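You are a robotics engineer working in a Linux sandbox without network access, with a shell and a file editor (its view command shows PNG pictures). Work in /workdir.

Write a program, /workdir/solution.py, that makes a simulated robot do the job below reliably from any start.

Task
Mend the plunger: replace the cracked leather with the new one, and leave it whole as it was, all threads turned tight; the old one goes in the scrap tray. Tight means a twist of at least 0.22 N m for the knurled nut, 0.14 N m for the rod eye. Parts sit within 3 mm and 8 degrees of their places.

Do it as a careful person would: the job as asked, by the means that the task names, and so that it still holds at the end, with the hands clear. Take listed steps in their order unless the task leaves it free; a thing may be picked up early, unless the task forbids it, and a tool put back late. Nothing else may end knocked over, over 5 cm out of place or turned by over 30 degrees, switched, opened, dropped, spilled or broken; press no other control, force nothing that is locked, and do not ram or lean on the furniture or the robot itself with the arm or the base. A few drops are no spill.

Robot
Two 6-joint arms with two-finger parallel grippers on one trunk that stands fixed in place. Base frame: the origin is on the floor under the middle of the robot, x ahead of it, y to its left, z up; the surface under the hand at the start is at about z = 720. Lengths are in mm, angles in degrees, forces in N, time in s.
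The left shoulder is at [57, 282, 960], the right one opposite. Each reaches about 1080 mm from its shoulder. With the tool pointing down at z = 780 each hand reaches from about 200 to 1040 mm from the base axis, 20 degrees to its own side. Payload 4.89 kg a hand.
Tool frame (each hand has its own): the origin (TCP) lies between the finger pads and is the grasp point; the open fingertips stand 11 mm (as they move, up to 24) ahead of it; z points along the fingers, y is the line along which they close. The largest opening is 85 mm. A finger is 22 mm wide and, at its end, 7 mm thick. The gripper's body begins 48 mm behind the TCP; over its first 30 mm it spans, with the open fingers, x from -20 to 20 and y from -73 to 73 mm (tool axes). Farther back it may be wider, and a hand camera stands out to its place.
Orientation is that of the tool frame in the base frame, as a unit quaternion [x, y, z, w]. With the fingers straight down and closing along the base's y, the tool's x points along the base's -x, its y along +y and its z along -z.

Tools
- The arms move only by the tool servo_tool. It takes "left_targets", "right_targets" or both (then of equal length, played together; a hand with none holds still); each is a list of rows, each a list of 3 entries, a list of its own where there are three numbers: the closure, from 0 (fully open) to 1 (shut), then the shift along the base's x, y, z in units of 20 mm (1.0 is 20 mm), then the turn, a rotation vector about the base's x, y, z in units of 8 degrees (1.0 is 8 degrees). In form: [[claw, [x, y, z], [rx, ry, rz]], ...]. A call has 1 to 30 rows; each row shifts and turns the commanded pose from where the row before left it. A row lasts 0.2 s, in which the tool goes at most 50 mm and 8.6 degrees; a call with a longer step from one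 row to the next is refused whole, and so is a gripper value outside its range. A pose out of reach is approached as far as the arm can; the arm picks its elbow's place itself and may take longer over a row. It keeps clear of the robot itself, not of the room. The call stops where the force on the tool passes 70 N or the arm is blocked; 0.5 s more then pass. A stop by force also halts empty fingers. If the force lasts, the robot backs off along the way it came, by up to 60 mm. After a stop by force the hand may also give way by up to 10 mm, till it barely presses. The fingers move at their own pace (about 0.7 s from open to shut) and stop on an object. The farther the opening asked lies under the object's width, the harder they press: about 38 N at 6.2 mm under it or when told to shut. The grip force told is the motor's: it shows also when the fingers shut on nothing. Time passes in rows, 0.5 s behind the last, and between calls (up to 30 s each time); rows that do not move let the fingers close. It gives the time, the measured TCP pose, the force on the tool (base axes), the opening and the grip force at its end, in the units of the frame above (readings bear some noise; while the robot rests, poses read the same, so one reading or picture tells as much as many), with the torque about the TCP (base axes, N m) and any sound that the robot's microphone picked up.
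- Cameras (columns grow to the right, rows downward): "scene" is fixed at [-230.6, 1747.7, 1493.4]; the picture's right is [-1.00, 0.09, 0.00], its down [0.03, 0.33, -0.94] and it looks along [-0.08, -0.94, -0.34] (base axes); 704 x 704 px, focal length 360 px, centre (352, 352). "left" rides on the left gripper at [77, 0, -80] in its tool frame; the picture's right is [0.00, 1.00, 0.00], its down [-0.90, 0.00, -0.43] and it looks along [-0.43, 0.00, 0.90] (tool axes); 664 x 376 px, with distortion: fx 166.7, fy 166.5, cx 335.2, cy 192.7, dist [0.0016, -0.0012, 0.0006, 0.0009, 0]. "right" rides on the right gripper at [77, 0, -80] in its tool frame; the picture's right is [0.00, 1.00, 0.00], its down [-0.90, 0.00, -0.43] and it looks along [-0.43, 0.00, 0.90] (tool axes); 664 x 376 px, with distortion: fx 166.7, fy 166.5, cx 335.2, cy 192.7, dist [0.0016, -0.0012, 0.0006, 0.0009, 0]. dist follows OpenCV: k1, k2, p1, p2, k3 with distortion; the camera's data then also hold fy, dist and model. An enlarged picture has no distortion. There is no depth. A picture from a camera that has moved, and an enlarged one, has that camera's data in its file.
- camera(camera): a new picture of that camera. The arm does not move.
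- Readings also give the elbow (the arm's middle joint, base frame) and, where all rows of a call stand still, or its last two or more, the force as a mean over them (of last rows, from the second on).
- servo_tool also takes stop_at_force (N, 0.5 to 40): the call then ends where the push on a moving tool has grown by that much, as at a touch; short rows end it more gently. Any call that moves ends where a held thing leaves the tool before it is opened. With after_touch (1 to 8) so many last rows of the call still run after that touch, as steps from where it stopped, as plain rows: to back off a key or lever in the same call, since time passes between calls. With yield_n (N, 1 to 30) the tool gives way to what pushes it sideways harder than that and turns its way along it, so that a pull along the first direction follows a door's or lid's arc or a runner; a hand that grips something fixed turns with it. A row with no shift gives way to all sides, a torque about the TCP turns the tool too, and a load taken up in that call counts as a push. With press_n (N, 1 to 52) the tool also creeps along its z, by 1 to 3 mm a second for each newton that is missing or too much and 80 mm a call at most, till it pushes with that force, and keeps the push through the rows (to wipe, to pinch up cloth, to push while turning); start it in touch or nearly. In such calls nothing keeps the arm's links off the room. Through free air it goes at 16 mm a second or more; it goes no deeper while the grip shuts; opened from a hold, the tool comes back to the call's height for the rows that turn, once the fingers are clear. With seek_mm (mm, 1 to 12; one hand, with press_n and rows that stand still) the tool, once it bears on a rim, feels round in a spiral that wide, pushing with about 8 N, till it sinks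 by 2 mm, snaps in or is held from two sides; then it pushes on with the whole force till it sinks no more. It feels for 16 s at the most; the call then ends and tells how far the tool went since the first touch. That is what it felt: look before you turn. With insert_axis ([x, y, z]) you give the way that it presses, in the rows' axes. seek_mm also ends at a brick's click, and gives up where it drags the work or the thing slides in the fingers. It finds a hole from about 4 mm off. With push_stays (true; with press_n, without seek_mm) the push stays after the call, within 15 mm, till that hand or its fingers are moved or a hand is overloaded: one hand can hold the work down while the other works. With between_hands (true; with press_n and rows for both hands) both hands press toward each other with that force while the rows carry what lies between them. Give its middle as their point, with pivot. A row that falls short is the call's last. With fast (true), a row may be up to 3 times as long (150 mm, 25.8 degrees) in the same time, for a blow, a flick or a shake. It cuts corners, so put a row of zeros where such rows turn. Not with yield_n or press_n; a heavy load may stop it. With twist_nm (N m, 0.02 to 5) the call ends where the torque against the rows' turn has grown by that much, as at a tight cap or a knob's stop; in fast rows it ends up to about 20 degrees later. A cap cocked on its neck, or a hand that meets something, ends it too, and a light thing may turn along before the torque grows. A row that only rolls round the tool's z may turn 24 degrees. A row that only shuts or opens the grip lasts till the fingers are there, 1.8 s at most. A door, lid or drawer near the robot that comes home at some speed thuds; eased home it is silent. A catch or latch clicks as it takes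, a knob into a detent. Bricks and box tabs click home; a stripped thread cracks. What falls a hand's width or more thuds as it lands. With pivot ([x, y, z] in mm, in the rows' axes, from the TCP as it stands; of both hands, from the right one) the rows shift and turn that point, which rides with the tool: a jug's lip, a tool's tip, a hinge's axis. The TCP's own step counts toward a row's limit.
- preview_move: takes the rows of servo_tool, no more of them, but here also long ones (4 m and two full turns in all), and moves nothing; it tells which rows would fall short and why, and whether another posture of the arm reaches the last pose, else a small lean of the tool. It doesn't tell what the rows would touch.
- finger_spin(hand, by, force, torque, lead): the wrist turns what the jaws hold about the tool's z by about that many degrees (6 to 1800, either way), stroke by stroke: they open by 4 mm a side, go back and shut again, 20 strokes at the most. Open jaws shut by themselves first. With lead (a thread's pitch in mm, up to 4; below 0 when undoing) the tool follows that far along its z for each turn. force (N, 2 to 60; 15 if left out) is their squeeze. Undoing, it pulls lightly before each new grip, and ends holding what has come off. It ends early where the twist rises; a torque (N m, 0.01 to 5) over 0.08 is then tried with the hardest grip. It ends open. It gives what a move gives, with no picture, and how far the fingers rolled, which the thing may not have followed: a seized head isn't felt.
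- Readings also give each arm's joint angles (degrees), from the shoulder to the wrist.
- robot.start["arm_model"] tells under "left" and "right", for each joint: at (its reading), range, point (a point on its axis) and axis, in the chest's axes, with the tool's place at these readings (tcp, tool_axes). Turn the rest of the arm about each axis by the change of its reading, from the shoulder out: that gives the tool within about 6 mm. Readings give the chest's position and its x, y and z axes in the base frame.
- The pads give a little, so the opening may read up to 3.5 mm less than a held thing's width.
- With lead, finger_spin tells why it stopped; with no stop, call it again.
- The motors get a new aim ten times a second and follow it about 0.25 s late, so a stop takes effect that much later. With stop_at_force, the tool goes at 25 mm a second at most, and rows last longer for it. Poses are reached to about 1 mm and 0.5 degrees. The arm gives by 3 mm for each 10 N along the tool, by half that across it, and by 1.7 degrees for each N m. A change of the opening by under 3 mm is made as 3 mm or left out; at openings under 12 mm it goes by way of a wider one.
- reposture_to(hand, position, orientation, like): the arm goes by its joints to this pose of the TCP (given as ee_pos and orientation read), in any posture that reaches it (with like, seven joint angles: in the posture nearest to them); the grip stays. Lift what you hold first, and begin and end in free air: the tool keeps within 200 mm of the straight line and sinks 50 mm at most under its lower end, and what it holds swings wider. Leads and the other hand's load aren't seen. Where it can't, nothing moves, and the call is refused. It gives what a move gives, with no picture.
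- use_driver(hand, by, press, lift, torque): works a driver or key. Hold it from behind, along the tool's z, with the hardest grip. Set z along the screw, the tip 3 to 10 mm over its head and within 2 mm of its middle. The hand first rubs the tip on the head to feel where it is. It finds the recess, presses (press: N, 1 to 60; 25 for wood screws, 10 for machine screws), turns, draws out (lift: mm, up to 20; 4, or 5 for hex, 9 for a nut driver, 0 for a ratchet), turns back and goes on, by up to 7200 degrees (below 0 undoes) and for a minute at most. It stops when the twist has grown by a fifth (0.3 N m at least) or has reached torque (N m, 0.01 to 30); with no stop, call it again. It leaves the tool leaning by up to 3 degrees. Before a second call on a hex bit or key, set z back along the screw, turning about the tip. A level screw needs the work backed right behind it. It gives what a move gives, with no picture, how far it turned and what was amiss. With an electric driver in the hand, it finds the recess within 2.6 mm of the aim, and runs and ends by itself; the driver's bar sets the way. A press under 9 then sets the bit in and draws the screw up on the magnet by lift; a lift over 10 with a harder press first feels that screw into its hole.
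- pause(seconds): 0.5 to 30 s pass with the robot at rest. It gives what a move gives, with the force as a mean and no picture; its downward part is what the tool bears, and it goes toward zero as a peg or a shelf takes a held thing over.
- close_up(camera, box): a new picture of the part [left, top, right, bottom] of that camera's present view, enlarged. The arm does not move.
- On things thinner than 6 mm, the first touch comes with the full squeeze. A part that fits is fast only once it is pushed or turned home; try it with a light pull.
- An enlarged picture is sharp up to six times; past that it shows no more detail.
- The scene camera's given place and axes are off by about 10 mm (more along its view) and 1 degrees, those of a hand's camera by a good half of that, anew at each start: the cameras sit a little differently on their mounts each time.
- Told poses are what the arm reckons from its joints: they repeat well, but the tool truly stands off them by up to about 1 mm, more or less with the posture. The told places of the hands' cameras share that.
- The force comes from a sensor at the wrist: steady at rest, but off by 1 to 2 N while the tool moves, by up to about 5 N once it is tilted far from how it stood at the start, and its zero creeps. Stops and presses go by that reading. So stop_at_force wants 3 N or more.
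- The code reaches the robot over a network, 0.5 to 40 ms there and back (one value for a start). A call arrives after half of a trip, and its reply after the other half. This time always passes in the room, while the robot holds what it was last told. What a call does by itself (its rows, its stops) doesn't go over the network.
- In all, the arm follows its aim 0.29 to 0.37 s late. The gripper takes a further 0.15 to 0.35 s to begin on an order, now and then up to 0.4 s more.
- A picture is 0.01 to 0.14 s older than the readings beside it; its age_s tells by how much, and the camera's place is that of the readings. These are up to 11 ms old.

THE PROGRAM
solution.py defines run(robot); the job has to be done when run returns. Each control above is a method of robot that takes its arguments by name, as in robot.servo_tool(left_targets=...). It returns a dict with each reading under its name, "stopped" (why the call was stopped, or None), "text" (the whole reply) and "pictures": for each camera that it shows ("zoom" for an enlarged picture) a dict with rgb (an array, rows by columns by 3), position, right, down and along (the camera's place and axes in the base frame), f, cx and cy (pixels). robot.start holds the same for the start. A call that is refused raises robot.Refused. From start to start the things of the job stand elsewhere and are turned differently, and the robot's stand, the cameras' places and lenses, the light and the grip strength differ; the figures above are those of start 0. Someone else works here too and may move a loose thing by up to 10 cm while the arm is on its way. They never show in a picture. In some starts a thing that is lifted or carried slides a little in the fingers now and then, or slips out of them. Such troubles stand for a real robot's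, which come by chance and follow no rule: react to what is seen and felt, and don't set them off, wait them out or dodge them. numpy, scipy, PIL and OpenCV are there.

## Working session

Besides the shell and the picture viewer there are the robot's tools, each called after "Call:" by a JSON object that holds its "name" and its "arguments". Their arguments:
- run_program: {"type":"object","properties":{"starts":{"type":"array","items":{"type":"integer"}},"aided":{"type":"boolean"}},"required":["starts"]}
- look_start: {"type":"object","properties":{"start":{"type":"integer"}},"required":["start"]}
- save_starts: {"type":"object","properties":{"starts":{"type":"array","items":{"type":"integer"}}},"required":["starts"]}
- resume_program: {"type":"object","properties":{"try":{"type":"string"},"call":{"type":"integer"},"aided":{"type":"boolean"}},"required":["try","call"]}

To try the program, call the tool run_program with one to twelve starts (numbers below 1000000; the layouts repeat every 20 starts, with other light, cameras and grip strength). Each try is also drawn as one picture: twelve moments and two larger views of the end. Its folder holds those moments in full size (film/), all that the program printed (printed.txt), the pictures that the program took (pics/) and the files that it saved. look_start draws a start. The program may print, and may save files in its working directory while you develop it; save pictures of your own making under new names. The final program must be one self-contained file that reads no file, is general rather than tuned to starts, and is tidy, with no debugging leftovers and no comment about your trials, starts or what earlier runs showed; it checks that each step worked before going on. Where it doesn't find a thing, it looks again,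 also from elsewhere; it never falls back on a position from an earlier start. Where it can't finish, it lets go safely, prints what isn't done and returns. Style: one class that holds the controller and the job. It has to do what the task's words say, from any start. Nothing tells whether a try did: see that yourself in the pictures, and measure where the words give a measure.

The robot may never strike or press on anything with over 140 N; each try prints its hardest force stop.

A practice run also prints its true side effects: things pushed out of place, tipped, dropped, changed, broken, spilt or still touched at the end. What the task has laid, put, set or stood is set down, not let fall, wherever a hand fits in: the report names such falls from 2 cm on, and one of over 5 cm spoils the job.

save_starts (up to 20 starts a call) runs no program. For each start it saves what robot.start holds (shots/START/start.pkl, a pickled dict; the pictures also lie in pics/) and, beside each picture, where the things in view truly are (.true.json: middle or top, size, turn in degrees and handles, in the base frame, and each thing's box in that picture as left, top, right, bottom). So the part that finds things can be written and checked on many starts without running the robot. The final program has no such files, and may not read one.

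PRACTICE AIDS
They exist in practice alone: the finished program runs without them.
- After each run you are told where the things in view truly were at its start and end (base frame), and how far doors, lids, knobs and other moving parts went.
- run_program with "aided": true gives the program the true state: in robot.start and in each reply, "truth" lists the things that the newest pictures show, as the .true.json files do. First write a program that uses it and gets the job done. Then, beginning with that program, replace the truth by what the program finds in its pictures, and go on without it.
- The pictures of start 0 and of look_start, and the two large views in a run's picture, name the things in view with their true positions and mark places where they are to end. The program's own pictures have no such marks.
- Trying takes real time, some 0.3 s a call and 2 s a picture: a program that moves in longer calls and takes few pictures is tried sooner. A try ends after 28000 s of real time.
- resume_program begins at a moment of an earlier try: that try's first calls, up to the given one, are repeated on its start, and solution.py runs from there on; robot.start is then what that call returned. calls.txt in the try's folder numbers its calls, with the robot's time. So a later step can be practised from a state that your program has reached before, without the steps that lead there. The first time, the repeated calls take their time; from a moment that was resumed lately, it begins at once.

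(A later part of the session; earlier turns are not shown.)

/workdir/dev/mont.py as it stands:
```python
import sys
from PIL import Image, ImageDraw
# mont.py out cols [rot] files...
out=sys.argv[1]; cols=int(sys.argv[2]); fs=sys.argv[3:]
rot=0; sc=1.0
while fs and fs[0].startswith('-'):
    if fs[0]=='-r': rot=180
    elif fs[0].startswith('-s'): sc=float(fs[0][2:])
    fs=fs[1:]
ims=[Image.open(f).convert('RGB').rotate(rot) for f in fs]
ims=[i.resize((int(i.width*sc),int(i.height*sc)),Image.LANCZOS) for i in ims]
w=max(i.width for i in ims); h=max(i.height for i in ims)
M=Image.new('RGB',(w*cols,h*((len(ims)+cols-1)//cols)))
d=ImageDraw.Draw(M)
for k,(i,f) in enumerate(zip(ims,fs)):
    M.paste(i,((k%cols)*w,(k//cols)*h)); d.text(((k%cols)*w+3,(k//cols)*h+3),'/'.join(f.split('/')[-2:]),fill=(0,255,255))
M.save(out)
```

View /workdir/pics/m.png

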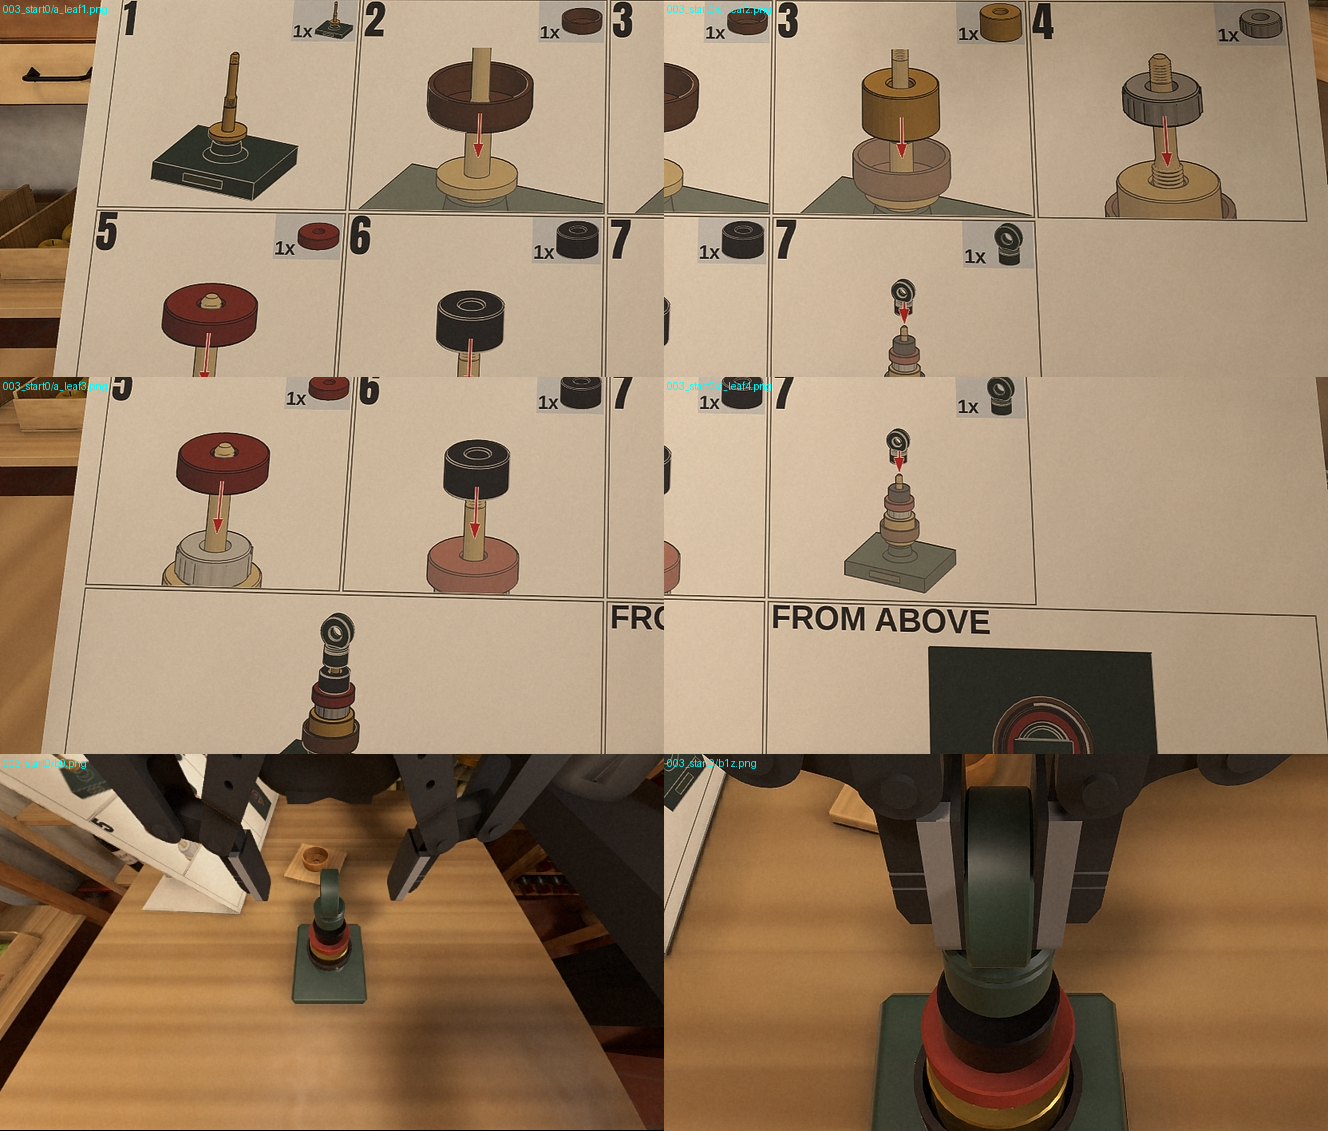

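```bash
cd /workdir; cat > dev/base.py <<'EOF'
import numpy as np, cv2, pickle
from scipy.spatial.transform import Rotation as Rot
from PIL import Image

DOWN = Rot.from_quat([0, 1, 0, 0])
def rz(a): return Rot.from_euler('z', a, degrees=True)
def ry(a): return Rot.from_euler('y', a, degrees=True)
def rx(a): return Rot.from_euler('x', a, degrees=True)

class Ctl:
    def __init__(s, robot):
        s.r = robot; s.last = robot.start; s.n = 0
        s.claw = {h: (1. if s.last[h+'_finger_force'] > 5 else float(np.clip(1 - s.last[h+'_opening']/85.,0,1))) for h in ('left','right')}
        s.cp = {}; s.cr = {}
        for h in ('left', 'right'): s.sync(h)
    def sync(s, h): s.cp[h] = s.pos(h); s.cr[h] = s.rot(h)
    def pos(s, h): return np.array(s.last[h + '_ee_pos'], float)
    def rot(s, h): return Rot.from_quat(s.last[h + '_orientation'])
    def F(s, h): return np.array(s.last[h + '_ft_force'], float)
    def show(s, h, tag=''):
        l = s.last
        print(tag, 't', l['t'], l[h+'_ee_pos'], np.round((s.rot(h)*DOWN.inv()).as_rotvec(degrees=True),1), 'e', np.round(s.pos(h)-s.cp[h],1), np.round((s.rot(h)*s.cr[h].inv()).as_rotvec(degrees=True),1), 'F', l[h+'_ft_force'], 'M', l[h+'_moment'], 'op', l[h+'_opening'], l[h+'_finger_force'], 'J6', l[h+'_joint angles'][-1], l['stopped'] or '')
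        s.extra()
    def extra(s):
        for ln in s.last['text'].split('\n'):
            if not ln.startswith(('t:', 'left_', 'right_', 'chest')) and 'joints allow' not in ln: print('   >>', ln)
    def servo(s, h, rows, **kw):
        s.last = s.r.servo_tool(**{h + '_targets': rows}, **kw)
        for r in rows:
            s.cp[h] = s.cp[h] + 20*np.array(r[1]); s.cr[h] = Rot.from_rotvec(8*np.array(r[2], float), degrees=True) * s.cr[h]
        if s.last['stopped'] or 'press_n' in kw or 'yield_n' in kw: s.sync(h)
        return s.last
    def move(s, h, p=None, R=None, claw=None, step=40., astep=8., hold=0, **kw):
        if claw is not None: s.claw[h] = claw
        d = np.zeros(3) if p is None else np.array(p, float) - s.cp[h]
        w = np.zeros(3) if R is None else (R * s.cr[h].inv()).as_rotvec(degrees=True)
        n = max(1, int(np.ceil(max(np.linalg.norm(d) / step, np.linalg.norm(w) / astep))))
        rows = [[s.claw[h], (d / n / 20).tolist(), (w / n / 8).tolist()]] * n + [[s.claw[h], [0,0,0],[0,0,0]]]*hold
        for i in range(0, len(rows), 30):
            s.servo(h, rows[i:i+30], **kw)
            if s.last['stopped']: break
        return s.last
    def up(s, h, dz, **kw): return s.move(h, s.cp[h] + [0,0,dz], **kw)
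    def grip(s, h, opening):
        s.claw[h] = float(np.clip(1 - opening / 85., 0, 1))
        return s.servo(h, [[s.claw[h], [0,0,0],[0,0,0]]])
    def cam(s, c, name=None):
        r = s.r.camera(camera=c); p = r['pictures'][c]
        if name: s.save(p, name)
        return p
    def zoom(s, c, box, name=None):
        r = s.r.close_up(camera=c, box=[int(b) for b in box]); p = r['pictures']['zoom']
        if name: s.save(p, name)
        return p
    def save(s, p, name):
        Image.fromarray(p['rgb']).save(name + '.png'); pickle.dump(dict(p, last={k:v for k,v in s.last.items() if k!='pictures'}), open(name + '.pkl', 'wb'))
    def campose(s, h):
        R = s.rot(h)
        return dict(position=s.pos(h)+R.apply([77,0,-80]), right=R.apply([0,1,0]), down=R.apply([-.9035,0,-.4286]), along=R.apply([-.4286,0,.9035]), f=166.7, cx=335.2, cy=192.7)
    def proj(s, p, X):
        d = np.array(X, float) - p['position']
        z = d @ p['along']
        return np.array([p['cx'] + p['f'] * (d @ p['right']) / z, p['cy'] + p.get('fy', p['f']) * (d @ p['down']) / z])
    def zoom_at(s, c, X, half, name=None, p=None):
        p = p or (s.campose(c) if c != 'scene' else s.cam(c))
        u = s.proj(p, X); k = p['f'] * half / ((np.array(X) - p['position']) @ p['along'])
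        H, W = (376, 664) if c != 'scene' else (704, 704)
        return s.zoom(c, [max(0,u[0]-k), max(0,u[1]-k), min(W,u[0]+k), min(H,u[1]+k)], name)
    def truth(s, names=None, c=None):
        if c: s.last_t = s.r.camera(camera=c)['truth']
        else: s.last_t = s.last['truth']
        for t in s.last_t:
            if names is None or any(n in t['name'] for n in names): print('      T', t['name'], t.get('centre', t.get('top')), 'yaw', t['yaw'], 'tilt', t.get('tilt'))
    def roll(s, h, deg, dz=0., per=20., hold=0, **kw):
        n = max(1, int(np.ceil(abs(deg) / per)))
        rows = [[s.claw[h], [0, 0, dz / n / 20], [0, 0, deg / n / 8]]] * n + [[s.claw[h], [0,0,0],[0,0,0]]]*hold
        return s.servo(h, rows, **kw)
    def call(s, name, h, **kw):
        s.last = getattr(s.r, name)(hand=h, **kw); s.sync(h)
        s.claw[h] = 1. if s.last[h+'_finger_force'] > 5 else float(np.clip(1 - s.last[h+'_opening']/85.,0,1))
        return s.last
EOF
cat dev/base.py > solution.py; cat >> solution.py <<'EOF'

def run(robot):
    c = Ctl(robot)
    h = 'right'
    for i in range(12):
        c.grip(h, 45)
        c.roll(h, -180)
        c.grip(h, 0); c.show(h, 'grip')
        c.roll(h, 180, 0.75, hold=2); c.show(h, 'roll')
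        c.truth(['eye'])
        c.up(h, 2, hold=3); c.show(h, 'pull')
        c.truth(['eye'])
        if c.F(h)[2] > -2.0: 
            c.up(h, 2, hold=3); c.show(h, 'pull2')
            if c.F(h)[2] > -2.0: break
            c.up(h, -2)
        c.up(h, -2)
    c.up(h, 40, step=10); c.show(h, 'lift')
    c.truth(['eye'])
    c.zoom_at(h, [650, -20, 890], 50, 'c0')
EOF
```

```text
(no output)
```

Call:
{"name": "resume_program", "arguments": {"try": "003_start0", "call": 28, "aided": true}}

```text
start 0: the program ran to its end; ended at 145 s after 68 calls; force stops 0; side effects: plunger eye is still touched; picture: runs/004_start0/film.png
truly, at the start (base frame, mm): new leather middle [678.0, -242.0, 740.0], turned -108.0 degrees; follower ring middle [650.0, -20.0, 794.0], turned -90.0 degrees; valve disc middle [650.0, -20.0, 829.0], turned -90.0 degrees; valve weight middle [650.0, -20.0, 844.0], turned -90.0 degrees; rod eye middle [650.0, -20.0, 887.0], turned -90.0 degrees; cracked leather middle [650.0, -20.0, 785.0], turned -90.0 degrees; scrap tin top [738.0, 315.0, 724.0], turned -81.0 degrees
truly, at the end (base frame, mm): new leather middle [678.0, -242.0, 740.0], turned -108.0 degrees; follower ring middle [650.0, -20.0, 794.0], turned -90.0 degrees; valve disc middle [650.0, -20.0, 829.0], turned -90.0 degrees; valve weight middle [650.0, -20.0, 844.0], turned -90.0 degrees; rod eye middle [650.0, -21.0, 941.0], turned -90.0 degrees; cracked leather middle [650.0, -20.0, 785.0], turned -90.0 degrees; scrap tin top [738.0, 315.0, 724.0], turned -81.0 degrees; plunger stand middle [650.0, -20.0, 797.0], turned -90.0 degrees; leather board middle [678.0, -242.0, 725.0], turned -108.0 degrees; scrap tray middle [738.0, 315.0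, 732.0], turned -81.0 degrees; pump leaflet middle [905.0, -330.0, 853.0], turned -93.0 degrees
3] op 12.1 37.6 J6 113.1 
roll t 109.3 [649.7, -19.5, 915.6] [-0.  -0.  90.3] e [-0.2  0.1 -0. ] [ 0.1 -0.1 -0. ] F [0.6, 3.2, 0.0] M [-0.01, -0.09, -0.05] op 12.1 37.3 J6 -66.9 
      T rod eye [650.0, -20.0, 894.0] yaw 90.0 tilt 0
pull t 110.7 [649.7, -19.5, 915.6] [-0.  -0.  90.3] e [-0.2  0.1 -2. ] [ 0.1 -0.1 -0. ] F [1.6, 3.6, -4.2] M [0.02, -0.15, -0.04] op 12.1 38.0 J6 -67.0 
      T rod eye [650.0, -20.0, 894.0] yaw 90.0 tilt 0
grip t 116.9 [650.1, -20.5, 916.2] [ -0.3   0.3 -89.7] e [ 0.2 -0.9  0.6] [-0.1  0.4  0. ] F [1.1, -0.9, 0.1] M [0.11, 0.01, -0.02] op 12.1 37.6 J6 113.0 
roll t 119.8 [649.7, -19.2, 916.9] [-0.  -0.1 90.4] e [-0.2  0.4  0.5] [ 0.2 -0.2  0.1] F [0.8, 2.5, -0.3] M [0.28, 0.02, -0.03] op 12.1 37.5 J6 -67.1 
      T rod eye [650.0, -20.0, 895.0] yaw -89.0 tilt 0
pull t 121.2 [649.7, -19.2, 916.9] [-0.  -0.1 90.4] e [-0.2  0.4 -1.5] [ 0.2 -0.2  0.1] F [1.9, 3.6, -4.8] M [0.2, -0.06, -0.03] op 12.1 38.2 J6 -67.1 
      T rod eye [650.0, -20.0, 895.0] yaw -89.0 tilt 0
grip t 127.4 [649.8, -20.3, 916.9] [  0.    0.1 -89.8] e [-0.1 -0.7  0.5] [-0.   0.2 -0.2] F [0.0, -0.2, 0.2] M [-0.02, -0.01, -0.01] op 12.1 38.0 J6 113.2 
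roll t 130.2 [649.9, -19.2, 917.8] [ 0.1 -0.  90.4] e [0.  0.4 0.7] [0.2 0.  0.1] F [0.8, 2.7, 0.2] M [0.05, 0.0, -0.07] op 12.1 38.2 J6 -67.1 
      T rod eye [650.0, -20.0, 896.0] yaw 90.0 tilt 0
pull t 131.7 [649.9, -19.2, 917.8] [ 0.1 -0.  90.4] e [ 0.   0.4 -1.3] [0.2 0.  0.1] F [2.2, 3.5, -3.9] M [0.04, -0.01, -0.07] op 12.1 38.0 J6 -67.1 
      T rod eye [650.0, -20.0, 896.0] yaw 90.0 tilt 0
grip t 137.6 [649.9, -20.2, 917.5] [ -0.1   0.1 -89.8] e [ 0.  -0.6  0.4] [-0.1  0.2 -0.2] F [0.8, 0.0, -0.3] M [-0.02, -0.01, -0.01] op 12.1 37.5 J6 113.1 
roll t 140.5 [649.7, -20.0, 918.2] [-0.1  0.1 90.3] e [-0.2 -0.4  0.3] [-0.1 -0.1  0. ] F [0.4, 1.1, 0.0] M [0.12, 0.04, -0.03] op 12.1 37.4 J6 -66.9 
      T rod eye [650.0, -20.0, 897.0] yaw -90.0 tilt 0
pull t 141.9 [649.9, -19.9, 919.8] [-0.  -0.  90.3] e [ 0.  -0.3 -0.1] [ 0.1 -0.1 -0. ] F [0.4, 2.8, -1.4] M [0.19, -0.09, -0.03] op 12.1 38.7 J6 -66.9 
      T rod eye [650.0, -20.0, 898.0] yaw -90.0 tilt 0
pull2 t 143.3 [649.6, -20.7, 922.4] [-0.1  0.1 90.2] e [-0.3 -1.1  0.5] [-0.1 -0.1 -0.2] F [0.0, 0.1, -1.0] M [-0.04, 0.0, -0.02] op 12.1 37.9 J6 -66.9 
lift t 144.8 [649.9, -20.7, 962.4] [-0.1  0.1 90.2] e [ 0.  -1.1  0.5] [-0.1 -0.1 -0.2] F [0.3, 0.1, -1.4] M [-0.03, 0.01, -0.03] op 12.1 37.6 J6 -66.9 
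      T rod eye [650.0, -21.0, 941.0] yaw -90.0 tilt 0
```

```bash
cd /workdir; R=runs/004_start0; grep -E '^(roll|pull)' $R/printed.txt | cut -c1-170; grep -c roll $R/printed.txt; tail -5 $R/calls.txt; head -3 $R/calls.txt
```

```text
roll t 33.7 [650.0, -19.1, 909.5] [-0.  -0.  90.6] e [ 0.1  0.5 -0.9] [ 0.1 -0.1  0.3] F [1.2, 2.6, -0.1] M [0.0, 0.01, -0.05] op 12.1 38.0 J6 -67.2 
pull t 35.2 [650.0, -19.1, 909.5] [-0.  -0.  90.6] e [ 0.1  0.5 -2.9] [ 0.1 -0.1  0.3] F [2.5, 3.4, -4.4] M [-0.01, 0.02, -0.03] op 12.1 37.7 J6 -67.2 
roll t 44.8 [649.9, -19.4, 910.4] [ 0.1 -0.  90.4] e [ 0.   0.2 -0.7] [0.2 0.  0.1] F [0.7, 2.9, 0.1] M [0.21, -0.08, -0.04] op 12.1 37.7 J6 -67.1 
pull t 46.2 [649.9, -19.4, 910.4] [ 0.1 -0.  90.4] e [ 0.   0.2 -2.7] [0.2 0.  0.1] F [1.7, 3.6, -4.5] M [0.19, -0.11, -0.04] op 12.1 37.8 J6 -67.1 
roll t 55.2 [649.9, -19.4, 911.5] [ 0.1 -0.1 90.4] e [ 0.   0.2 -0.4] [ 0.2 -0.1  0.1] F [1.3, 3.7, 0.0] M [-0.03, 0.05, -0.04] op 12.1 38.0 J6 -67.1 
pull t 56.7 [649.9, -19.4, 911.5] [ 0.1 -0.1 90.4] e [ 0.   0.2 -2.4] [ 0.2 -0.1  0.1] F [2.2, 4.2, -4.0] M [-0.01, 0.02, -0.03] op 12.1 37.9 J6 -67.1 
roll t 65.7 [649.8, -19.2, 912.1] [-0.1  0.1 90.6] e [-0.1  0.4 -0.5] [-0.1 -0.1  0.3] F [0.5, 2.6, 0.3] M [0.05, -0.05, -0.05] op 12.1 37.3 J6 -67.3 
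pull t 67.1 [649.8, -19.2, 912.1] [-0.1  0.1 90.6] e [-0.1  0.4 -2.5] [-0.1 -0.1  0.3] F [1.8, 3.1, -3.6] M [0.07, -0.08, -0.04] op 12.1 37.6 J6 -67.3 
roll t 76.7 [649.8, -19.2, 912.8] [ 0.1 -0.  90.4] e [-0.1  0.4 -0.6] [0.2 0.  0.1] F [0.8, 3.1, 0.0] M [0.22, -0.1, -0.05] op 12.1 37.8 J6 -67.1 
pull t 78.2 [649.8, -19.2, 912.8] [ 0.1 -0.  90.4] e [-0.1  0.4 -2.6] [0.2 0.  0.1] F [1.4, 3.3, -2.1] M [0.22, -0.08, -0.05] op 12.1 37.9 J6 -67.1 
roll t 87.4 [649.7, -19.1, 913.7] [ 0.1 -0.1 90.5] e [-0.2  0.5 -0.4] [ 0.2 -0.1  0.2] F [1.0, 3.1, -0.5] M [0.17, -0.04, -0.05] op 12.1 38.1 J6 -67.1 
pull t 88.8 [649.7, -19.1, 913.7] [ 0.1 -0.1 90.5] e [-0.2  0.5 -2.4] [ 0.2 -0.1  0.2] F [1.1, 3.2, -2.1] M [0.19, -0.09, -0.04] op 12.1 38.2 J6 -67.1 
roll t 98.5 [649.9, -19.3, 914.7] [-0.   0.1 90.5] e [ 0.   0.3 -0.2] [0.  0.  0.2] F [1.3, 3.0, 0.0] M [0.0, -0.01, -0.02] op 12.1 38.0 J6 -67.1 
pull t 99.9 [649.9, -19.3, 914.7] [-0.   0.1 90.5] e [ 0.   0.3 -2.2] [0.  0.  0.2] F [2.2, 3.4, -4.1] M [0.04, -0.06, -0.01] op 12.1 38.2 J6 -67.1 
roll t 109.3 [649.7, -19.5, 915.6] [-0.  -0.  90.3] e [-0.2  0.1 -0. ] [ 0.1 -0.1 -0. ] F [0.6, 3.2, 0.0] M [-0.01, -0.09, -0.05] op 12.1 37.3 J6 -66.9 
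pull t 110.7 [649.7, -19.5, 915.6] [-0.  -0.  90.3] e [-0.2  0.1 -2. ] [ 0.1 -0.1 -0. ] F [1.6, 3.6, -4.2] M [0.02, -0.15, -0.04] op 12.1 38.0 J6 -67.0 
roll t 119.8 [649.7, -19.2, 916.9] [-0.  -0.1 90.4] e [-0.2  0.4  0.5] [ 0.2 -0.2  0.1] F [0.8, 2.5, -0.3] M [0.28, 0.02, -0.03] op 12.1 37.5 J6 -67.1 
pull t 121.2 [649.7, -19.2, 916.9] [-0.  -0.1 90.4] e [-0.2  0.4 -1.5] [ 0.2 -0.2  0.1] F [1.9, 3.6, -4.8] M [0.2, -0.06, -0.03] op 12.1 38.2 J6 -67.1 
roll t 130.2 [649.9, -19.2, 917.8] [ 0.1 -0.  90.4] e [0.  0.4 0.7] [0.2 0.  0.1] F [0.8, 2.7, 0.2] M [0.05, 0.0, -0.07] op 12.1 38.2 J6 -67.1 
pull t 131.7 [649.9, -19.2, 917.8] [ 0.1 -0.  90.4] e [ 0.   0.4 -1.3] [0.2 0.  0.1] F [2.2, 3.5, -3.9] M [0.04, -0.01, -0.07] op 12.1 38.0 J6 -67.1 
roll t 140.5 [649.7, -20.0, 918.2] [-0.1  0.1 90.3] e [-0.2 -0.4  0.3] [-0.1 -0.1  0. ] F [0.4, 1.1, 0.0] M [0.12, 0.04, -0.03] op 12.1 37.4 J6 -66.9 
pull t 141.9 [649.9, -19.9, 919.8] [-0.  -0.  90.3] e [ 0.  -0.3 -0.1] [ 0.1 -0.1 -0. ] F [0.4, 2.8, -1.4] M [0.19, -0.09, -0.03] op 12.1 38.7 J6 -66.9 
pull2 t 143.3 [649.6, -20.7, 922.4] [-0.1  0.1 90.2] e [-0.3 -1.1  0.5] [-0.1 -0.1 -0.2] F [0.0, 0.1, -1.0] M [-0.04, 0.0, -0.02] op 12.1 37.9 J6 -66.9 
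11
92 140.5 s servo_tool
93 141.9 s servo_tool
94 143.3 s servo_tool
95 144.8 s servo_tool
96 144.8 s close_up
1 2.5 s servo_tool
2 2.5 s camera
3 2.7 s close_up
```

View /workdir/runs/004_start0/c0.png

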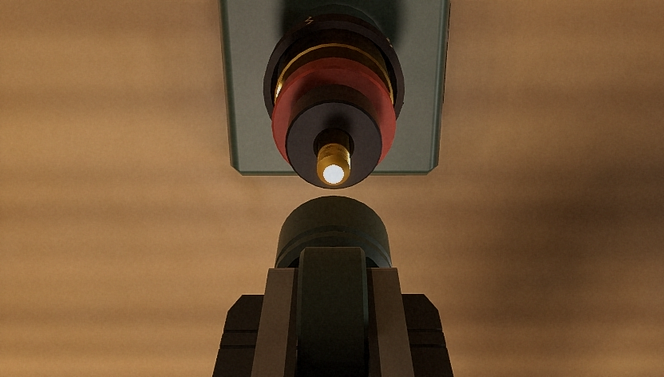

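```bash
cd /workdir; cat dev/base.py > solution.py; cat >> solution.py <<'EOF'

def run(robot):
    c = Ctl(robot)
    h = 'right'
    S = np.array([650., -20, 0])
    def park(xy, ztcp, op, name):
        c.move(h, [xy[0], xy[1], c.cp[h][2]])
        c.move(h, [xy[0], xy[1], ztcp + 8], hold=2); c.show(h, 'above')
        c.up(h, -14, step=1, stop_at_force=3); c.show(h, 'touch')
        c.grip(h, op); c.show(h, 'open')
        c.up(h, 60)
        c.truth([name], h)
    c.move(h, [500, -180, 962], rz(90)*DOWN)
    park([500, -180], 720 + 909 - 862, 45, 'eye')
    c.move(h, [500, -180, 950], DOWN)
    c.move(h, [650, -20, 950], DOWN)
    c.zoom_at(h, [650, -20, 840], 50, 'd0')
    c.grip(h, 55)
    c.move(h, [650, -20, 860], DOWN, hold=1); c.show(h, 'at weight')
    c.grip(h, 29); c.show(h, 'grip')
    c.zoom_at(h, [650, -20, 840], 40, 'd1')
    c.up(h, 60, step=5, hold=2); c.show(h, 'lift')
    c.zoom_at(h, [650, -20, 880], 50, 'd2')
    park([500, -100], 720 + 860 - 835, 55, 'weight')
    c.move(h, [500, -100, 930], DOWN)
    c.move(h, [650, -20, 930], DOWN)
    c.grip(h, 65)
    c.move(h, [650, -20, 845], DOWN, hold=1); c.show(h, 'at disc')
    c.grip(h, 41); c.show(h, 'grip')
    c.zoom_at(h, [650, -20, 830], 40, 'd3')
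    c.up(h, 75, step=5, hold=2); c.show(h, 'lift')
    c.zoom_at(h, [650, -20, 880], 50, 'd4')
    park([500, -20], 720 + 845 - 823, 65, 'disc')
    c.move(h, [500, -20, 930], DOWN)
    c.move(h, [650, -20, 930], DOWN)
    c.grip(h, 50)
    c.move(h, [650, -20, 834], DOWN, hold=1); c.show(h, 'at nut')
    c.grip(h, 0); c.show(h, 'grip')
    c.zoom_at(h, [650, -20, 820], 40, 'd5')
    for i in range(4):
        c.roll(h, 4, per=2); c.show(h, 'roll')
        c.truth(['nut', 'stand'])
    c.call('finger_spin', h, by=-720, force=20, lead=-1.5); c.show(h, 'spin')
    c.truth(['nut', 'stand'])
EOF
```

```text
(no output)
```

Call:
{"name": "resume_program", "arguments": {"try": "004_start0", "call": 96, "aided": true}}

```text
start 0: the program ran to its end; ended at 274 s after 47 calls; force stops 0; side effects: none; picture: runs/005_start0/film.png
truly, at the start (base frame, mm): new leather middle [678.0, -242.0, 740.0], turned -108.0 degrees; follower ring middle [650.0, -20.0, 794.0], turned -90.0 degrees; valve disc middle [650.0, -20.0, 829.0], turned -90.0 degrees; valve weight middle [650.0, -20.0, 844.0], turned -90.0 degrees; rod eye middle [650.0, -20.0, 887.0], turned -90.0 degrees; cracked leather middle [650.0, -20.0, 785.0], turned -90.0 degrees; scrap tin top [738.0, 315.0, 724.0], turned -81.0 degrees
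truly, at the end (base frame, mm): new leather middle [678.0, -242.0, 740.0], turned -108.0 degrees; follower ring middle [650.0, -20.0, 794.0], turned -90.0 degrees; valve disc middle [500.0, -20.0, 726.0], turned -84.0 degrees; valve weight middle [499.0, -100.0, 729.0], turned -89.0 degrees; knurled nut middle [650.0, -20.0, 820.0], turned -74.0 degrees; rod eye middle [500.0, -181.0, 745.0], turned -90.0 degrees; cracked leather middle [650.0, -20.0, 785.0], turned -90.0 degrees; scrap tin top [738.0, 315.0, 724.0], turned -81.0 degrees; plunger stand middle [650.0, -20.0, 797.0], turned -90.0 degrees; leather board middle [678.0, -242.0, 725.0], turned -108.0 degrees; scrap tray middle [738.0, 315.0, 732.0], turned -81.0 degrees; pump leaflet middle [905.0, -330.0, 853.0], turned -93.0 degrees
44.0 14.0 J6 23.3 
above t 191.7 [499.3, -19.9, 750.6] [0.  0.3 0.1] e [-0.7  0.1  0.6] [-0.   0.3  0.1] F [0.4, -0.5, -0.2] M [0.08, 0.05, 0.0] op 43.7 13.6 J6 29.2 
touch t 194.3 [499.0, -19.9, 743.1] [-0.1  0.3  0.1] e [0. 0. 0.] [0. 0. 0.] F [0.4, 0.3, 0.2] M [-0.05, 0.03, -0.01] op 43.7 13.5 J6 29.2 stopped in row 10 (right hand): the force on the tool changed by as much as was asked; the commanded pose now lies on the row's line, as far along as the tool got
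   >> stopped in row 10 (right hand): the force on the tool changed by as much as was asked; the commanded pose now lies on the row's line, as far along as the tool got
open t 195.5 [499.0, -19.9, 743.1] [-0.1  0.3  0.1] e [0. 0. 0.] [-0.  0. -0.] F [0.5, 0.2, 0.5] M [-0.04, 0.04, -0.01] op 65.1 0.0 J6 29.2 
      T valve disc [500.0, -20.0, 726.0] yaw -84.0 tilt 0
at nut t 202.2 [650.0, -20.1, 833.5] [0.  0.2 0.1] e [ 0.  -0.1 -0.5] [0.  0.2 0.1] F [0.8, -0.3, 0.3] M [0.03, 0.08, 0.0] op 49.9 0.0 J6 23.2 
grip t 203.6 [650.0, -20.0, 833.7] [0.1 0.2 0.1] e [ 0.   0.  -0.3] [0.1 0.2 0.1] F [0.8, -0.1, 0.0] M [0.04, -0.04, -0.02] op 34.4 37.9 J6 23.2 
roll t 204.9 [650.0, -19.9, 833.7] [0.1 0.2 4. ] e [ 0.   0.1 -0.3] [0.1 0.2 0. ] F [0.5, 0.4, 0.2] M [-0.12, 0.04, -0.04] op 34.4 37.6 J6 19.2 
      T knurled nut [650.0, -20.0, 816.0] yaw -86.0 tilt 0
      T plunger stand [650.0, -20.0, 797.0] yaw -90.0 tilt 0
roll t 206.0 [650.0, -19.9, 833.7] [0.1 0.2 8. ] e [ 0.   0.1 -0.3] [0.1 0.2 0. ] F [0.7, -0.9, -0.1] M [0.35, 0.13, -0.03] op 34.4 38.0 J6 15.2 
      T knurled nut [650.0, -20.0, 816.0] yaw -82.0 tilt 0
      T plunger stand [650.0, -20.0, 797.0] yaw -90.0 tilt 0
roll t 207.0 [650.0, -19.9, 833.7] [ 0.1  0.1 12.2] e [ 0.   0.1 -0.3] [0.1 0.1 0.2] F [0.4, -1.7, 0.5] M [-0.11, -0.01, -0.04] op 34.4 37.7 J6 11.1 
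      T knurled nut [650.0, -20.0, 816.0] yaw -78.0 tilt 0
      T plunger stand [650.0, -20.0, 797.0] yaw -90.0 tilt 0
roll t 208.1 [650.0, -19.9, 833.7] [ 0.   0.2 16.2] e [ 0.   0.1 -0.3] [-0.   0.2  0.2] F [-0.5, 0.8, 0.1] M [0.11, -0.06, 0.0] op 34.4 37.8 J6 7.1 
      T knurled nut [650.0, -20.0, 816.0] yaw -74.0 tilt 0
      T plunger stand [650.0, -20.0, 797.0] yaw -90.0 tilt 0
spin t 274.5 [650.3, -19.8, 838.2] [ 0.8 -0.2 15.9] e [0. 0. 0.] [0. 0. 0.] F [0.1, -0.1, -0.3] M [0.01, 0.0, -0.04] op 51.5 0.1 J6 7.2 
   >> fingers rolled: -720.0
   >> strokes: 6
      T knurled nut [650.0, -20.0, 820.0] yaw -74.0 tilt 0
      T plunger stand [650.0, -20.0, 797.0] yaw -90.0 tilt 0
```

```bash
cd /workdir; R=runs/005_start0; head -24 $R/printed.txt | cut -c1-200; python3 dev/mont.py pics/m.png 2 -r $R/d?.png
```

```text
above t 149.6 [499.8, -179.6, 774.9] [-0.1  0.1 90.2] e [-0.2  0.4 -0.1] [-0.2  0.   0.2] F [0.5, 0.1, -1.1] M [-0.03, 0.07, -0.01] op 12.1 38.0 J6 -77.0 
touch t 152.1 [499.8, -179.7, 767.6] [-0.1  0.1 90.2] e [0. 0. 0.] [0. 0. 0.] F [0.0, 0.1, 0.6] M [-0.01, 0.02, 0.0] op 12.1 38.2 J6 -77.0 stopped in row 10 (right hand): the force on the tool changed
   >> stopped in row 10 (right hand): the force on the tool changed by as much as was asked; the commanded pose now lies on the row's line, as far along as the tool got
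open t 153.6 [499.8, -179.7, 767.6] [-0.1  0.1 90.2] e [0. 0. 0.] [0. 0. 0.] F [-0.2, -0.4, -0.1] M [0.04, -0.04, -0.01] op 45.0 0.1 J6 -77.0 
      T rod eye [500.0, -181.0, 745.0] yaw -90.0 tilt 0
at weight t 162.5 [649.8, -19.8, 859.6] [-0.2 -0.3  0.1] e [-0.2  0.2 -0.4] [-0.2 -0.3  0.1] F [0.1, 0.0, 0.0] M [-0.02, 0.0, -0.02] op 54.9 0.0 J6 23.3 
grip t 164.2 [649.8, -19.9, 859.8] [-0.2 -0.3  0.1] e [-0.2  0.1 -0.2] [-0.2 -0.3  0.1] F [0.6, -0.4, 0.0] M [0.03, 0.06, -0.01] op 31.9 18.0 J6 23.3 
lift t 167.9 [649.9, -19.9, 919.5] [-0.1 -0.3 -0.3] e [-0.1  0.1 -0.5] [-0.1 -0.3 -0.3] F [0.3, -0.1, -1.2] M [0.02, 0.02, -0.01] op 31.9 17.4 J6 23.8 
above t 171.9 [500.1, -99.7, 755.3] [-0.2 -0.5 -0.3] e [0.1 0.3 2.3] [-0.2 -0.5 -0.3] F [-2.2, -1.4, 8.1] M [-0.05, 0.02, -0.02] op 31.9 17.2 J6 22.3 
touch t 174.0 [500.7, -99.7, 749.7] [-0.1 -0.7 -0.5] e [0. 0. 0.] [0. 0. 0.] F [0.7, -0.2, -0.6] M [0.0, 0.07, -0.01] op 31.9 17.6 J6 22.3 stopped in row 8 (right hand): the force on the tool changed 
   >> stopped in row 8 (right hand): the force on the tool changed by as much as was asked; the commanded pose now lies on the row's line, as far along as the tool got
open t 175.3 [499.7, -99.4, 749.9] [-0.1 -0.2 -0.5] e [-1.   0.3  0.2] [ 0.   0.5 -0. ] F [0.4, -0.2, 0.7] M [0.02, 0.05, 0.01] op 55.5 0.1 J6 22.3 
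      T valve weight [499.0, -100.0, 729.0] yaw -89.0 tilt 0
at disc t 182.1 [649.3, -19.7, 845.7] [-0.1  0.3  0.1] e [-0.7  0.3  0.7] [-0.1  0.3  0.1] F [0.6, -0.5, 0.4] M [0.07, 0.09, 0.0] op 65.7 0.0 J6 23.3 
grip t 183.6 [649.3, -19.6, 845.8] [-0.1  0.3  0.1] e [-0.7  0.4  0.8] [-0.1  0.3  0.1] F [1.0, -0.4, 0.5] M [0.06, 0.14, 0.0] op 44.0 14.4 J6 23.3 
lift t 187.9 [648.9, -19.7, 920.9] [0.  0.3 0.1] e [-1.1  0.3  0.9] [-0.   0.3  0.1] F [0.1, -0.8, -0.6] M [0.1, 0.0, -0.04] op 44.0 14.0 J6 23.3 
above t 191.7 [499.3, -19.9, 750.6] [0.  0.3 0.1] e [-0.7  0.1  0.6] [-0.   0.3  0.1] F [0.4, -0.5, -0.2] M [0.08, 0.05, 0.0] op 43.7 13.6 J6 29.2 
touch t 194.3 [499.0, -19.9, 743.1] [-0.1  0.3  0.1] e [0. 0. 0.] [0. 0. 0.] F [0.4, 0.3, 0.2] M [-0.05, 0.03, -0.01] op 43.7 13.5 J6 29.2 stopped in row 10 (right hand): the force on the tool changed
   >> stopped in row 10 (right hand): the force on the tool changed by as much as was asked; the commanded pose now lies on the row's line, as far along as the tool got
open t 195.5 [499.0, -19.9, 743.1] [-0.1  0.3  0.1] e [0. 0. 0.] [-0.  0. -0.] F [0.5, 0.2, 0.5] M [-0.04, 0.04, -0.01] op 65.1 0.0 J6 29.2 
      T valve disc [500.0, -20.0, 726.0] yaw -84.0 tilt 0
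at nut t 202.2 [650.0, -20.1, 833.5] [0.  0.2 0.1] e [ 0.  -0.1 -0.5] [0.  0.2 0.1] F [0.8, -0.3, 0.3] M [0.03, 0.08, 0.0] op 49.9 0.0 J6 23.2 
grip t 203.6 [650.0, -20.0, 833.7] [0.1 0.2 0.1] e [ 0.   0.  -0.3] [0.1 0.2 0.1] F [0.8, -0.1, 0.0] M [0.04, -0.04, -0.02] op 34.4 37.9 J6 23.2 
roll t 204.9 [650.0, -19.9, 833.7] [0.1 0.2 4. ] e [ 0.   0.1 -0.3] [0.1 0.2 0. ] F [0.5, 0.4, 0.2] M [-0.12, 0.04, -0.04] op 34.4 37.6 J6 19.2 
```

View /workdir/pics/m.png

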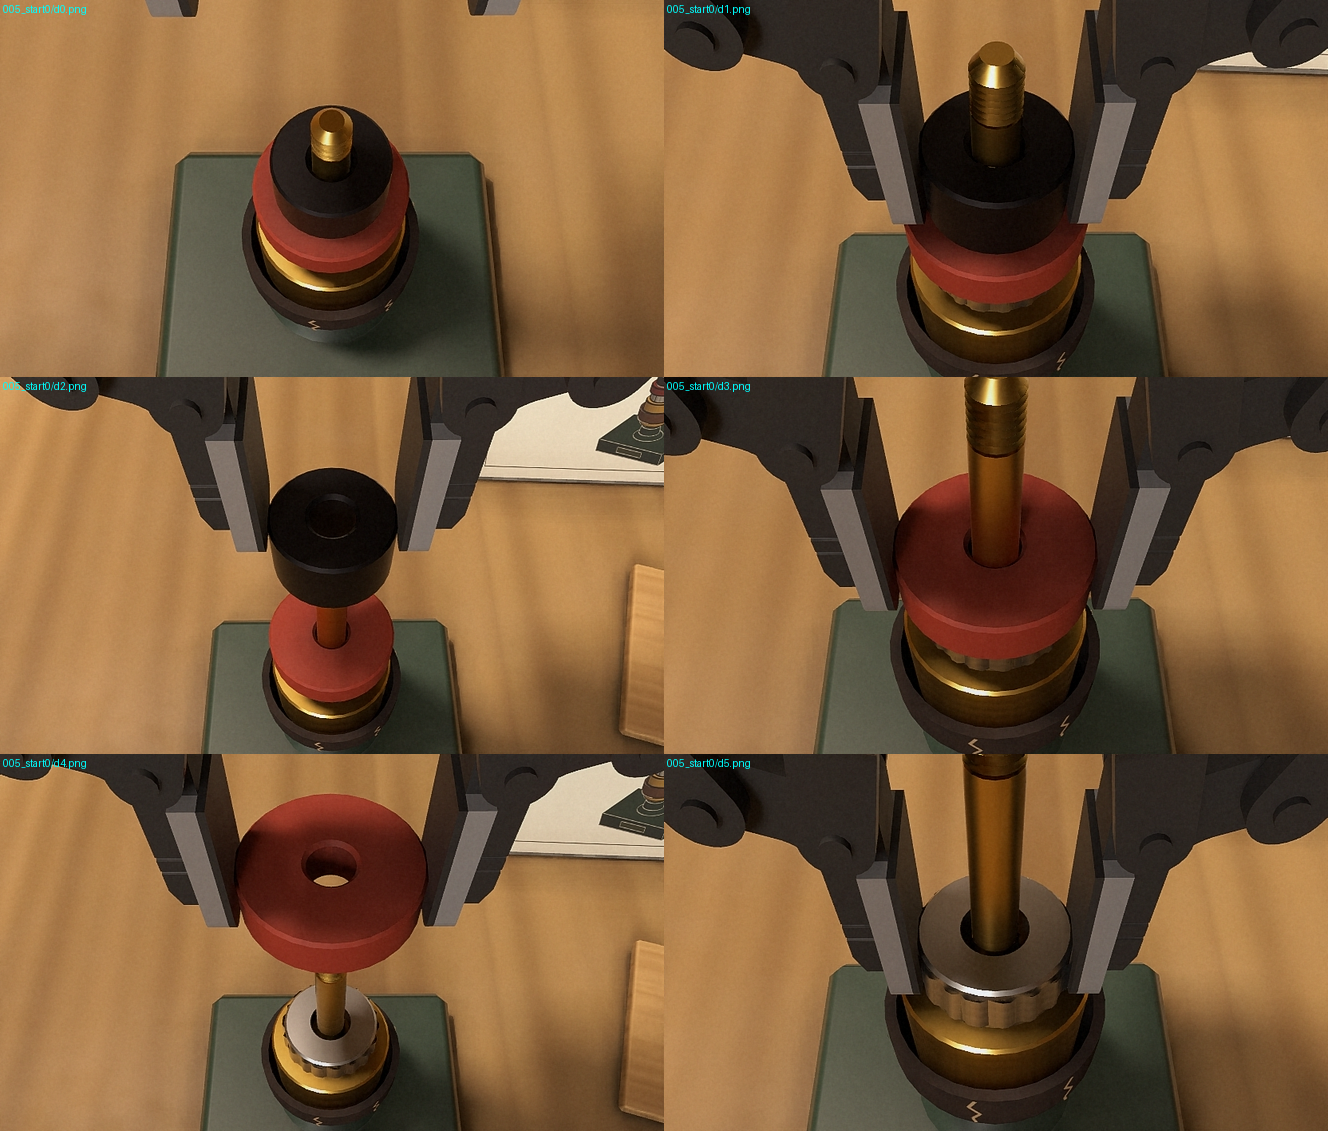

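```bash
cd /workdir; tail -1 runs/005_start0/calls.txt; cat dev/base.py > solution.py; cat >> solution.py <<'EOF'

def run(robot):
    c = Ctl(robot)
    h = 'right'
    def park(xy, ztcp, op, name):
        c.move(h, [xy[0], xy[1], c.cp[h][2]])
        c.move(h, [xy[0], xy[1], ztcp + 12], hold=2); c.show(h, 'above')
        c.up(h, -18, step=1, stop_at_force=3); c.show(h, 'touch')
        c.grip(h, op); c.show(h, 'open')
        c.up(h, 60)
        c.truth([name], h)
    c.call('finger_spin', h, by=-1800, force=25, lead=-2); c.show(h, 'spin')
    c.truth(['nut', 'stand'])
    c.zoom_at(h, [650, -20, 825], 40, 'e0')
    c.grip(h, 0)
    for i in range(4):
        c.up(h, 2, hold=2); c.show(h, 'pull'); c.truth(['nut'])
        if c.F(h)[2] < -6: return
    c.move(h, [650, -20, 920], DOWN, step=5, hold=2); c.show(h, 'lift'); c.truth(['nut'])
    c.zoom_at(h, [650, -20, 870], 50, 'e1')
    park([500, 60], 720 + 834 - 809, 55, 'nut')
    c.move(h, [500, 60, 930], DOWN)
    c.move(h, [650, -20, 930], DOWN)
    c.grip(h, 66)
    c.move(h, [650, -20, 840], DOWN); 
    c.move(h, [650, -20, 818], DOWN, step=2, stop_at_force=4); c.show(h, 'at follower')
    c.grip(h, 0); c.show(h, 'grip')
    c.zoom_at(h, [650, -20, 815], 50, 'e2')
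    c.move(h, [650, -20, 935], DOWN, step=5, hold=2); c.show(h, 'lift'); c.truth(['follower', 'cracked'])
    c.zoom_at(h, [650, -20, 880], 50, 'e3')
    park([580, 110], 720 + 818 - 779, 66, 'follower')
    c.move(h, [580, 110, 930], DOWN)
    c.move(h, [650, -20, 930], DOWN)
    c.grip(h, 80)
    c.zoom_at(h, [650, -20, 820], 70, 'e4')
    c.move(h, [650, -20, 830], DOWN); 
    c.move(h, [650, -20, 790], DOWN, step=2, stop_at_force=4); c.show(h, 'at leather')
    c.cam(h, 'e5')
    c.up(h, 2)
    c.grip(h, 64); c.show(h)
    c.move(h, [650, -20, 790], DOWN, step=2, stop_at_force=4); c.show(h, 'at leather')
EOF
```

```text
143 274.5 s finger_spin
```

Call:
{"name": "resume_program", "arguments": {"try": "005_start0", "call": 143, "aided": true}}

```text
start 0: the program ran to its end; ended at 273 s after 40 calls; force stops 0; side effects: none; picture: runs/006_start0/film.png
truly, at the start (base frame, mm): new leather middle [678.0, -242.0, 740.0], turned -108.0 degrees; follower ring middle [650.0, -20.0, 794.0], turned -90.0 degrees; valve disc middle [650.0, -20.0, 829.0], turned -90.0 degrees; valve weight middle [650.0, -20.0, 844.0], turned -90.0 degrees; rod eye middle [650.0, -20.0, 887.0], turned -90.0 degrees; cracked leather middle [650.0, -20.0, 785.0], turned -90.0 degrees; scrap tin top [738.0, 315.0, 724.0], turned -81.0 degrees
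truly, at the end (base frame, mm): new leather middle [678.0, -242.0, 740.0], turned -108.0 degrees; follower ring middle [650.0, -19.0, 794.0], turned -89.0 degrees; valve disc middle [580.0, 111.0, 726.0], turned 27.0 degrees; valve weight middle [551.0, -58.0, 729.0], turned -87.0 degrees; knurled nut middle [650.0, -20.0, 816.0], turned -5.0 degrees; rod eye middle [500.0, -181.0, 745.0], turned -90.0 degrees; cracked leather middle [650.0, -20.0, 785.0], turned -90.0 degrees; scrap tin top [738.0, 315.0, 724.0], turned -81.0 degrees; plunger stand middle [650.0, -20.0, 797.0], turned -90.0 degrees; leather board middle [678.0, -242.0, 725.0], turned -108.0 degrees; scrap tray middle [738.0, 315.0, 732.0], turned -81.0 degrees; pump leaflet middle [905.0, -330.0, 853.0], turned -93.0 degrees
truly, parts that move: cream market box left lid wing turns from 90 (shut) to 0 (open) degrees: 0 at the start, 0 to 0 on the way, 0 at the end
lt 0
at follower t 243.8 [649.7, -20.1, 825.4] [-0.1 -0.1  0.1] e [0. 0. 0.] [0. 0. 0.] F [0.1, -0.2, 0.4] M [0.02, 0.01, -0.01] op 66.3 0.1 J6 23.3 stopped in row 10 (right hand): the force on the tool changed by as much as was asked; the commanded pose now lies on the row's line, as far along as the tool got
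   >> stopped in row 10 (right hand): the force on the tool changed by as much as was asked; the commanded pose now lies on the row's line, as far along as the tool got
grip t 245.8 [649.7, -20.2, 825.5] [-0.1 -0.1  0.1] e [ 0.  -0.1  0.1] [0. 0. 0.] F [0.4, -0.1, 0.4] M [-0.02, 0.04, 0.0] op 46.5 37.4 J6 23.3 
lift t 251.6 [649.3, -20.1, 935.2] [ 0.   0.2 -0.5] e [-0.7 -0.1  0.2] [-0.   0.2 -0.5] F [0.6, -0.2, -0.4] M [0.02, 0.09, -0.05] op 43.7 37.0 J6 23.7 
      T follower ring [650.0, -19.0, 794.0] yaw -89.0 tilt 0
      T cracked leather [650.0, -20.0, 785.0] yaw -90.0 tilt 0
above t 255.3 [579.8, 109.9, 771.2] [ 0.2  0.1 -0.5] e [-0.2 -0.1  0.2] [ 0.2  0.1 -0.5] F [0.6, 0.5, -0.2] M [-0.1, 0.06, -0.02] op 43.7 37.0 J6 35.5 
touch t 259.6 [579.9, 109.9, 753.5] [ 0.2  0.1 -0.5] e [-0.1 -0.1  0.5] [ 0.2  0.1 -0.5] F [0.6, 0.0, 0.0] M [-0.01, 0.08, -0.02] op 43.7 37.2 J6 35.5 
open t 260.8 [579.9, 109.9, 753.5] [ 0.2  0.1 -0.5] e [-0.1 -0.1  0.5] [ 0.2  0.1 -0.5] F [0.7, -0.1, 0.3] M [0.0, 0.09, -0.01] op 66.0 0.2 J6 35.5 
      T follower ring [650.0, -19.0, 794.0] yaw -89.0 tilt 0
at leather t 269.1 [649.5, -20.1, 825.4] [ 0.2  0.1 -0.5] e [0. 0. 0.] [0. 0. 0.] F [0.2, -0.1, 0.9] M [-0.02, 0.05, -0.01] op 80.0 0.1 J6 23.6 stopped in row 5 (right hand): the force on the tool changed by as much as was asked; the commanded pose now lies on the row's line, as far along as the tool got
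   >> stopped in row 5 (right hand): the force on the tool changed by as much as was asked; the commanded pose now lies on the row's line, as far along as the tool got
 t 271.4 [649.7, -19.9, 827.6] [ 0.2  0.1 -0.5] e [0.2 0.2 0.2] [0. 0. 0.] F [0.2, -0.2, -0.3] M [0.02, 0.03, -0.03] op 63.9 0.0 J6 23.6 
at leather t 272.6 [649.7, -19.8, 825.4] [ 0.2  0.1 -0.5] e [0. 0. 0.] [0. 0. 0.] F [0.2, -0.3, 0.8] M [0.01, 0.04, -0.01] op 63.9 0.0 J6 23.6 stopped in row 3 (right hand): the force on the tool changed by as much as was asked; the commanded pose now lies on the row's line, as far along as the tool got
   >> stopped in row 3 (right hand): the force on the tool changed by as much as was asked; the commanded pose now lies on the row's line, as far along as the tool got
```

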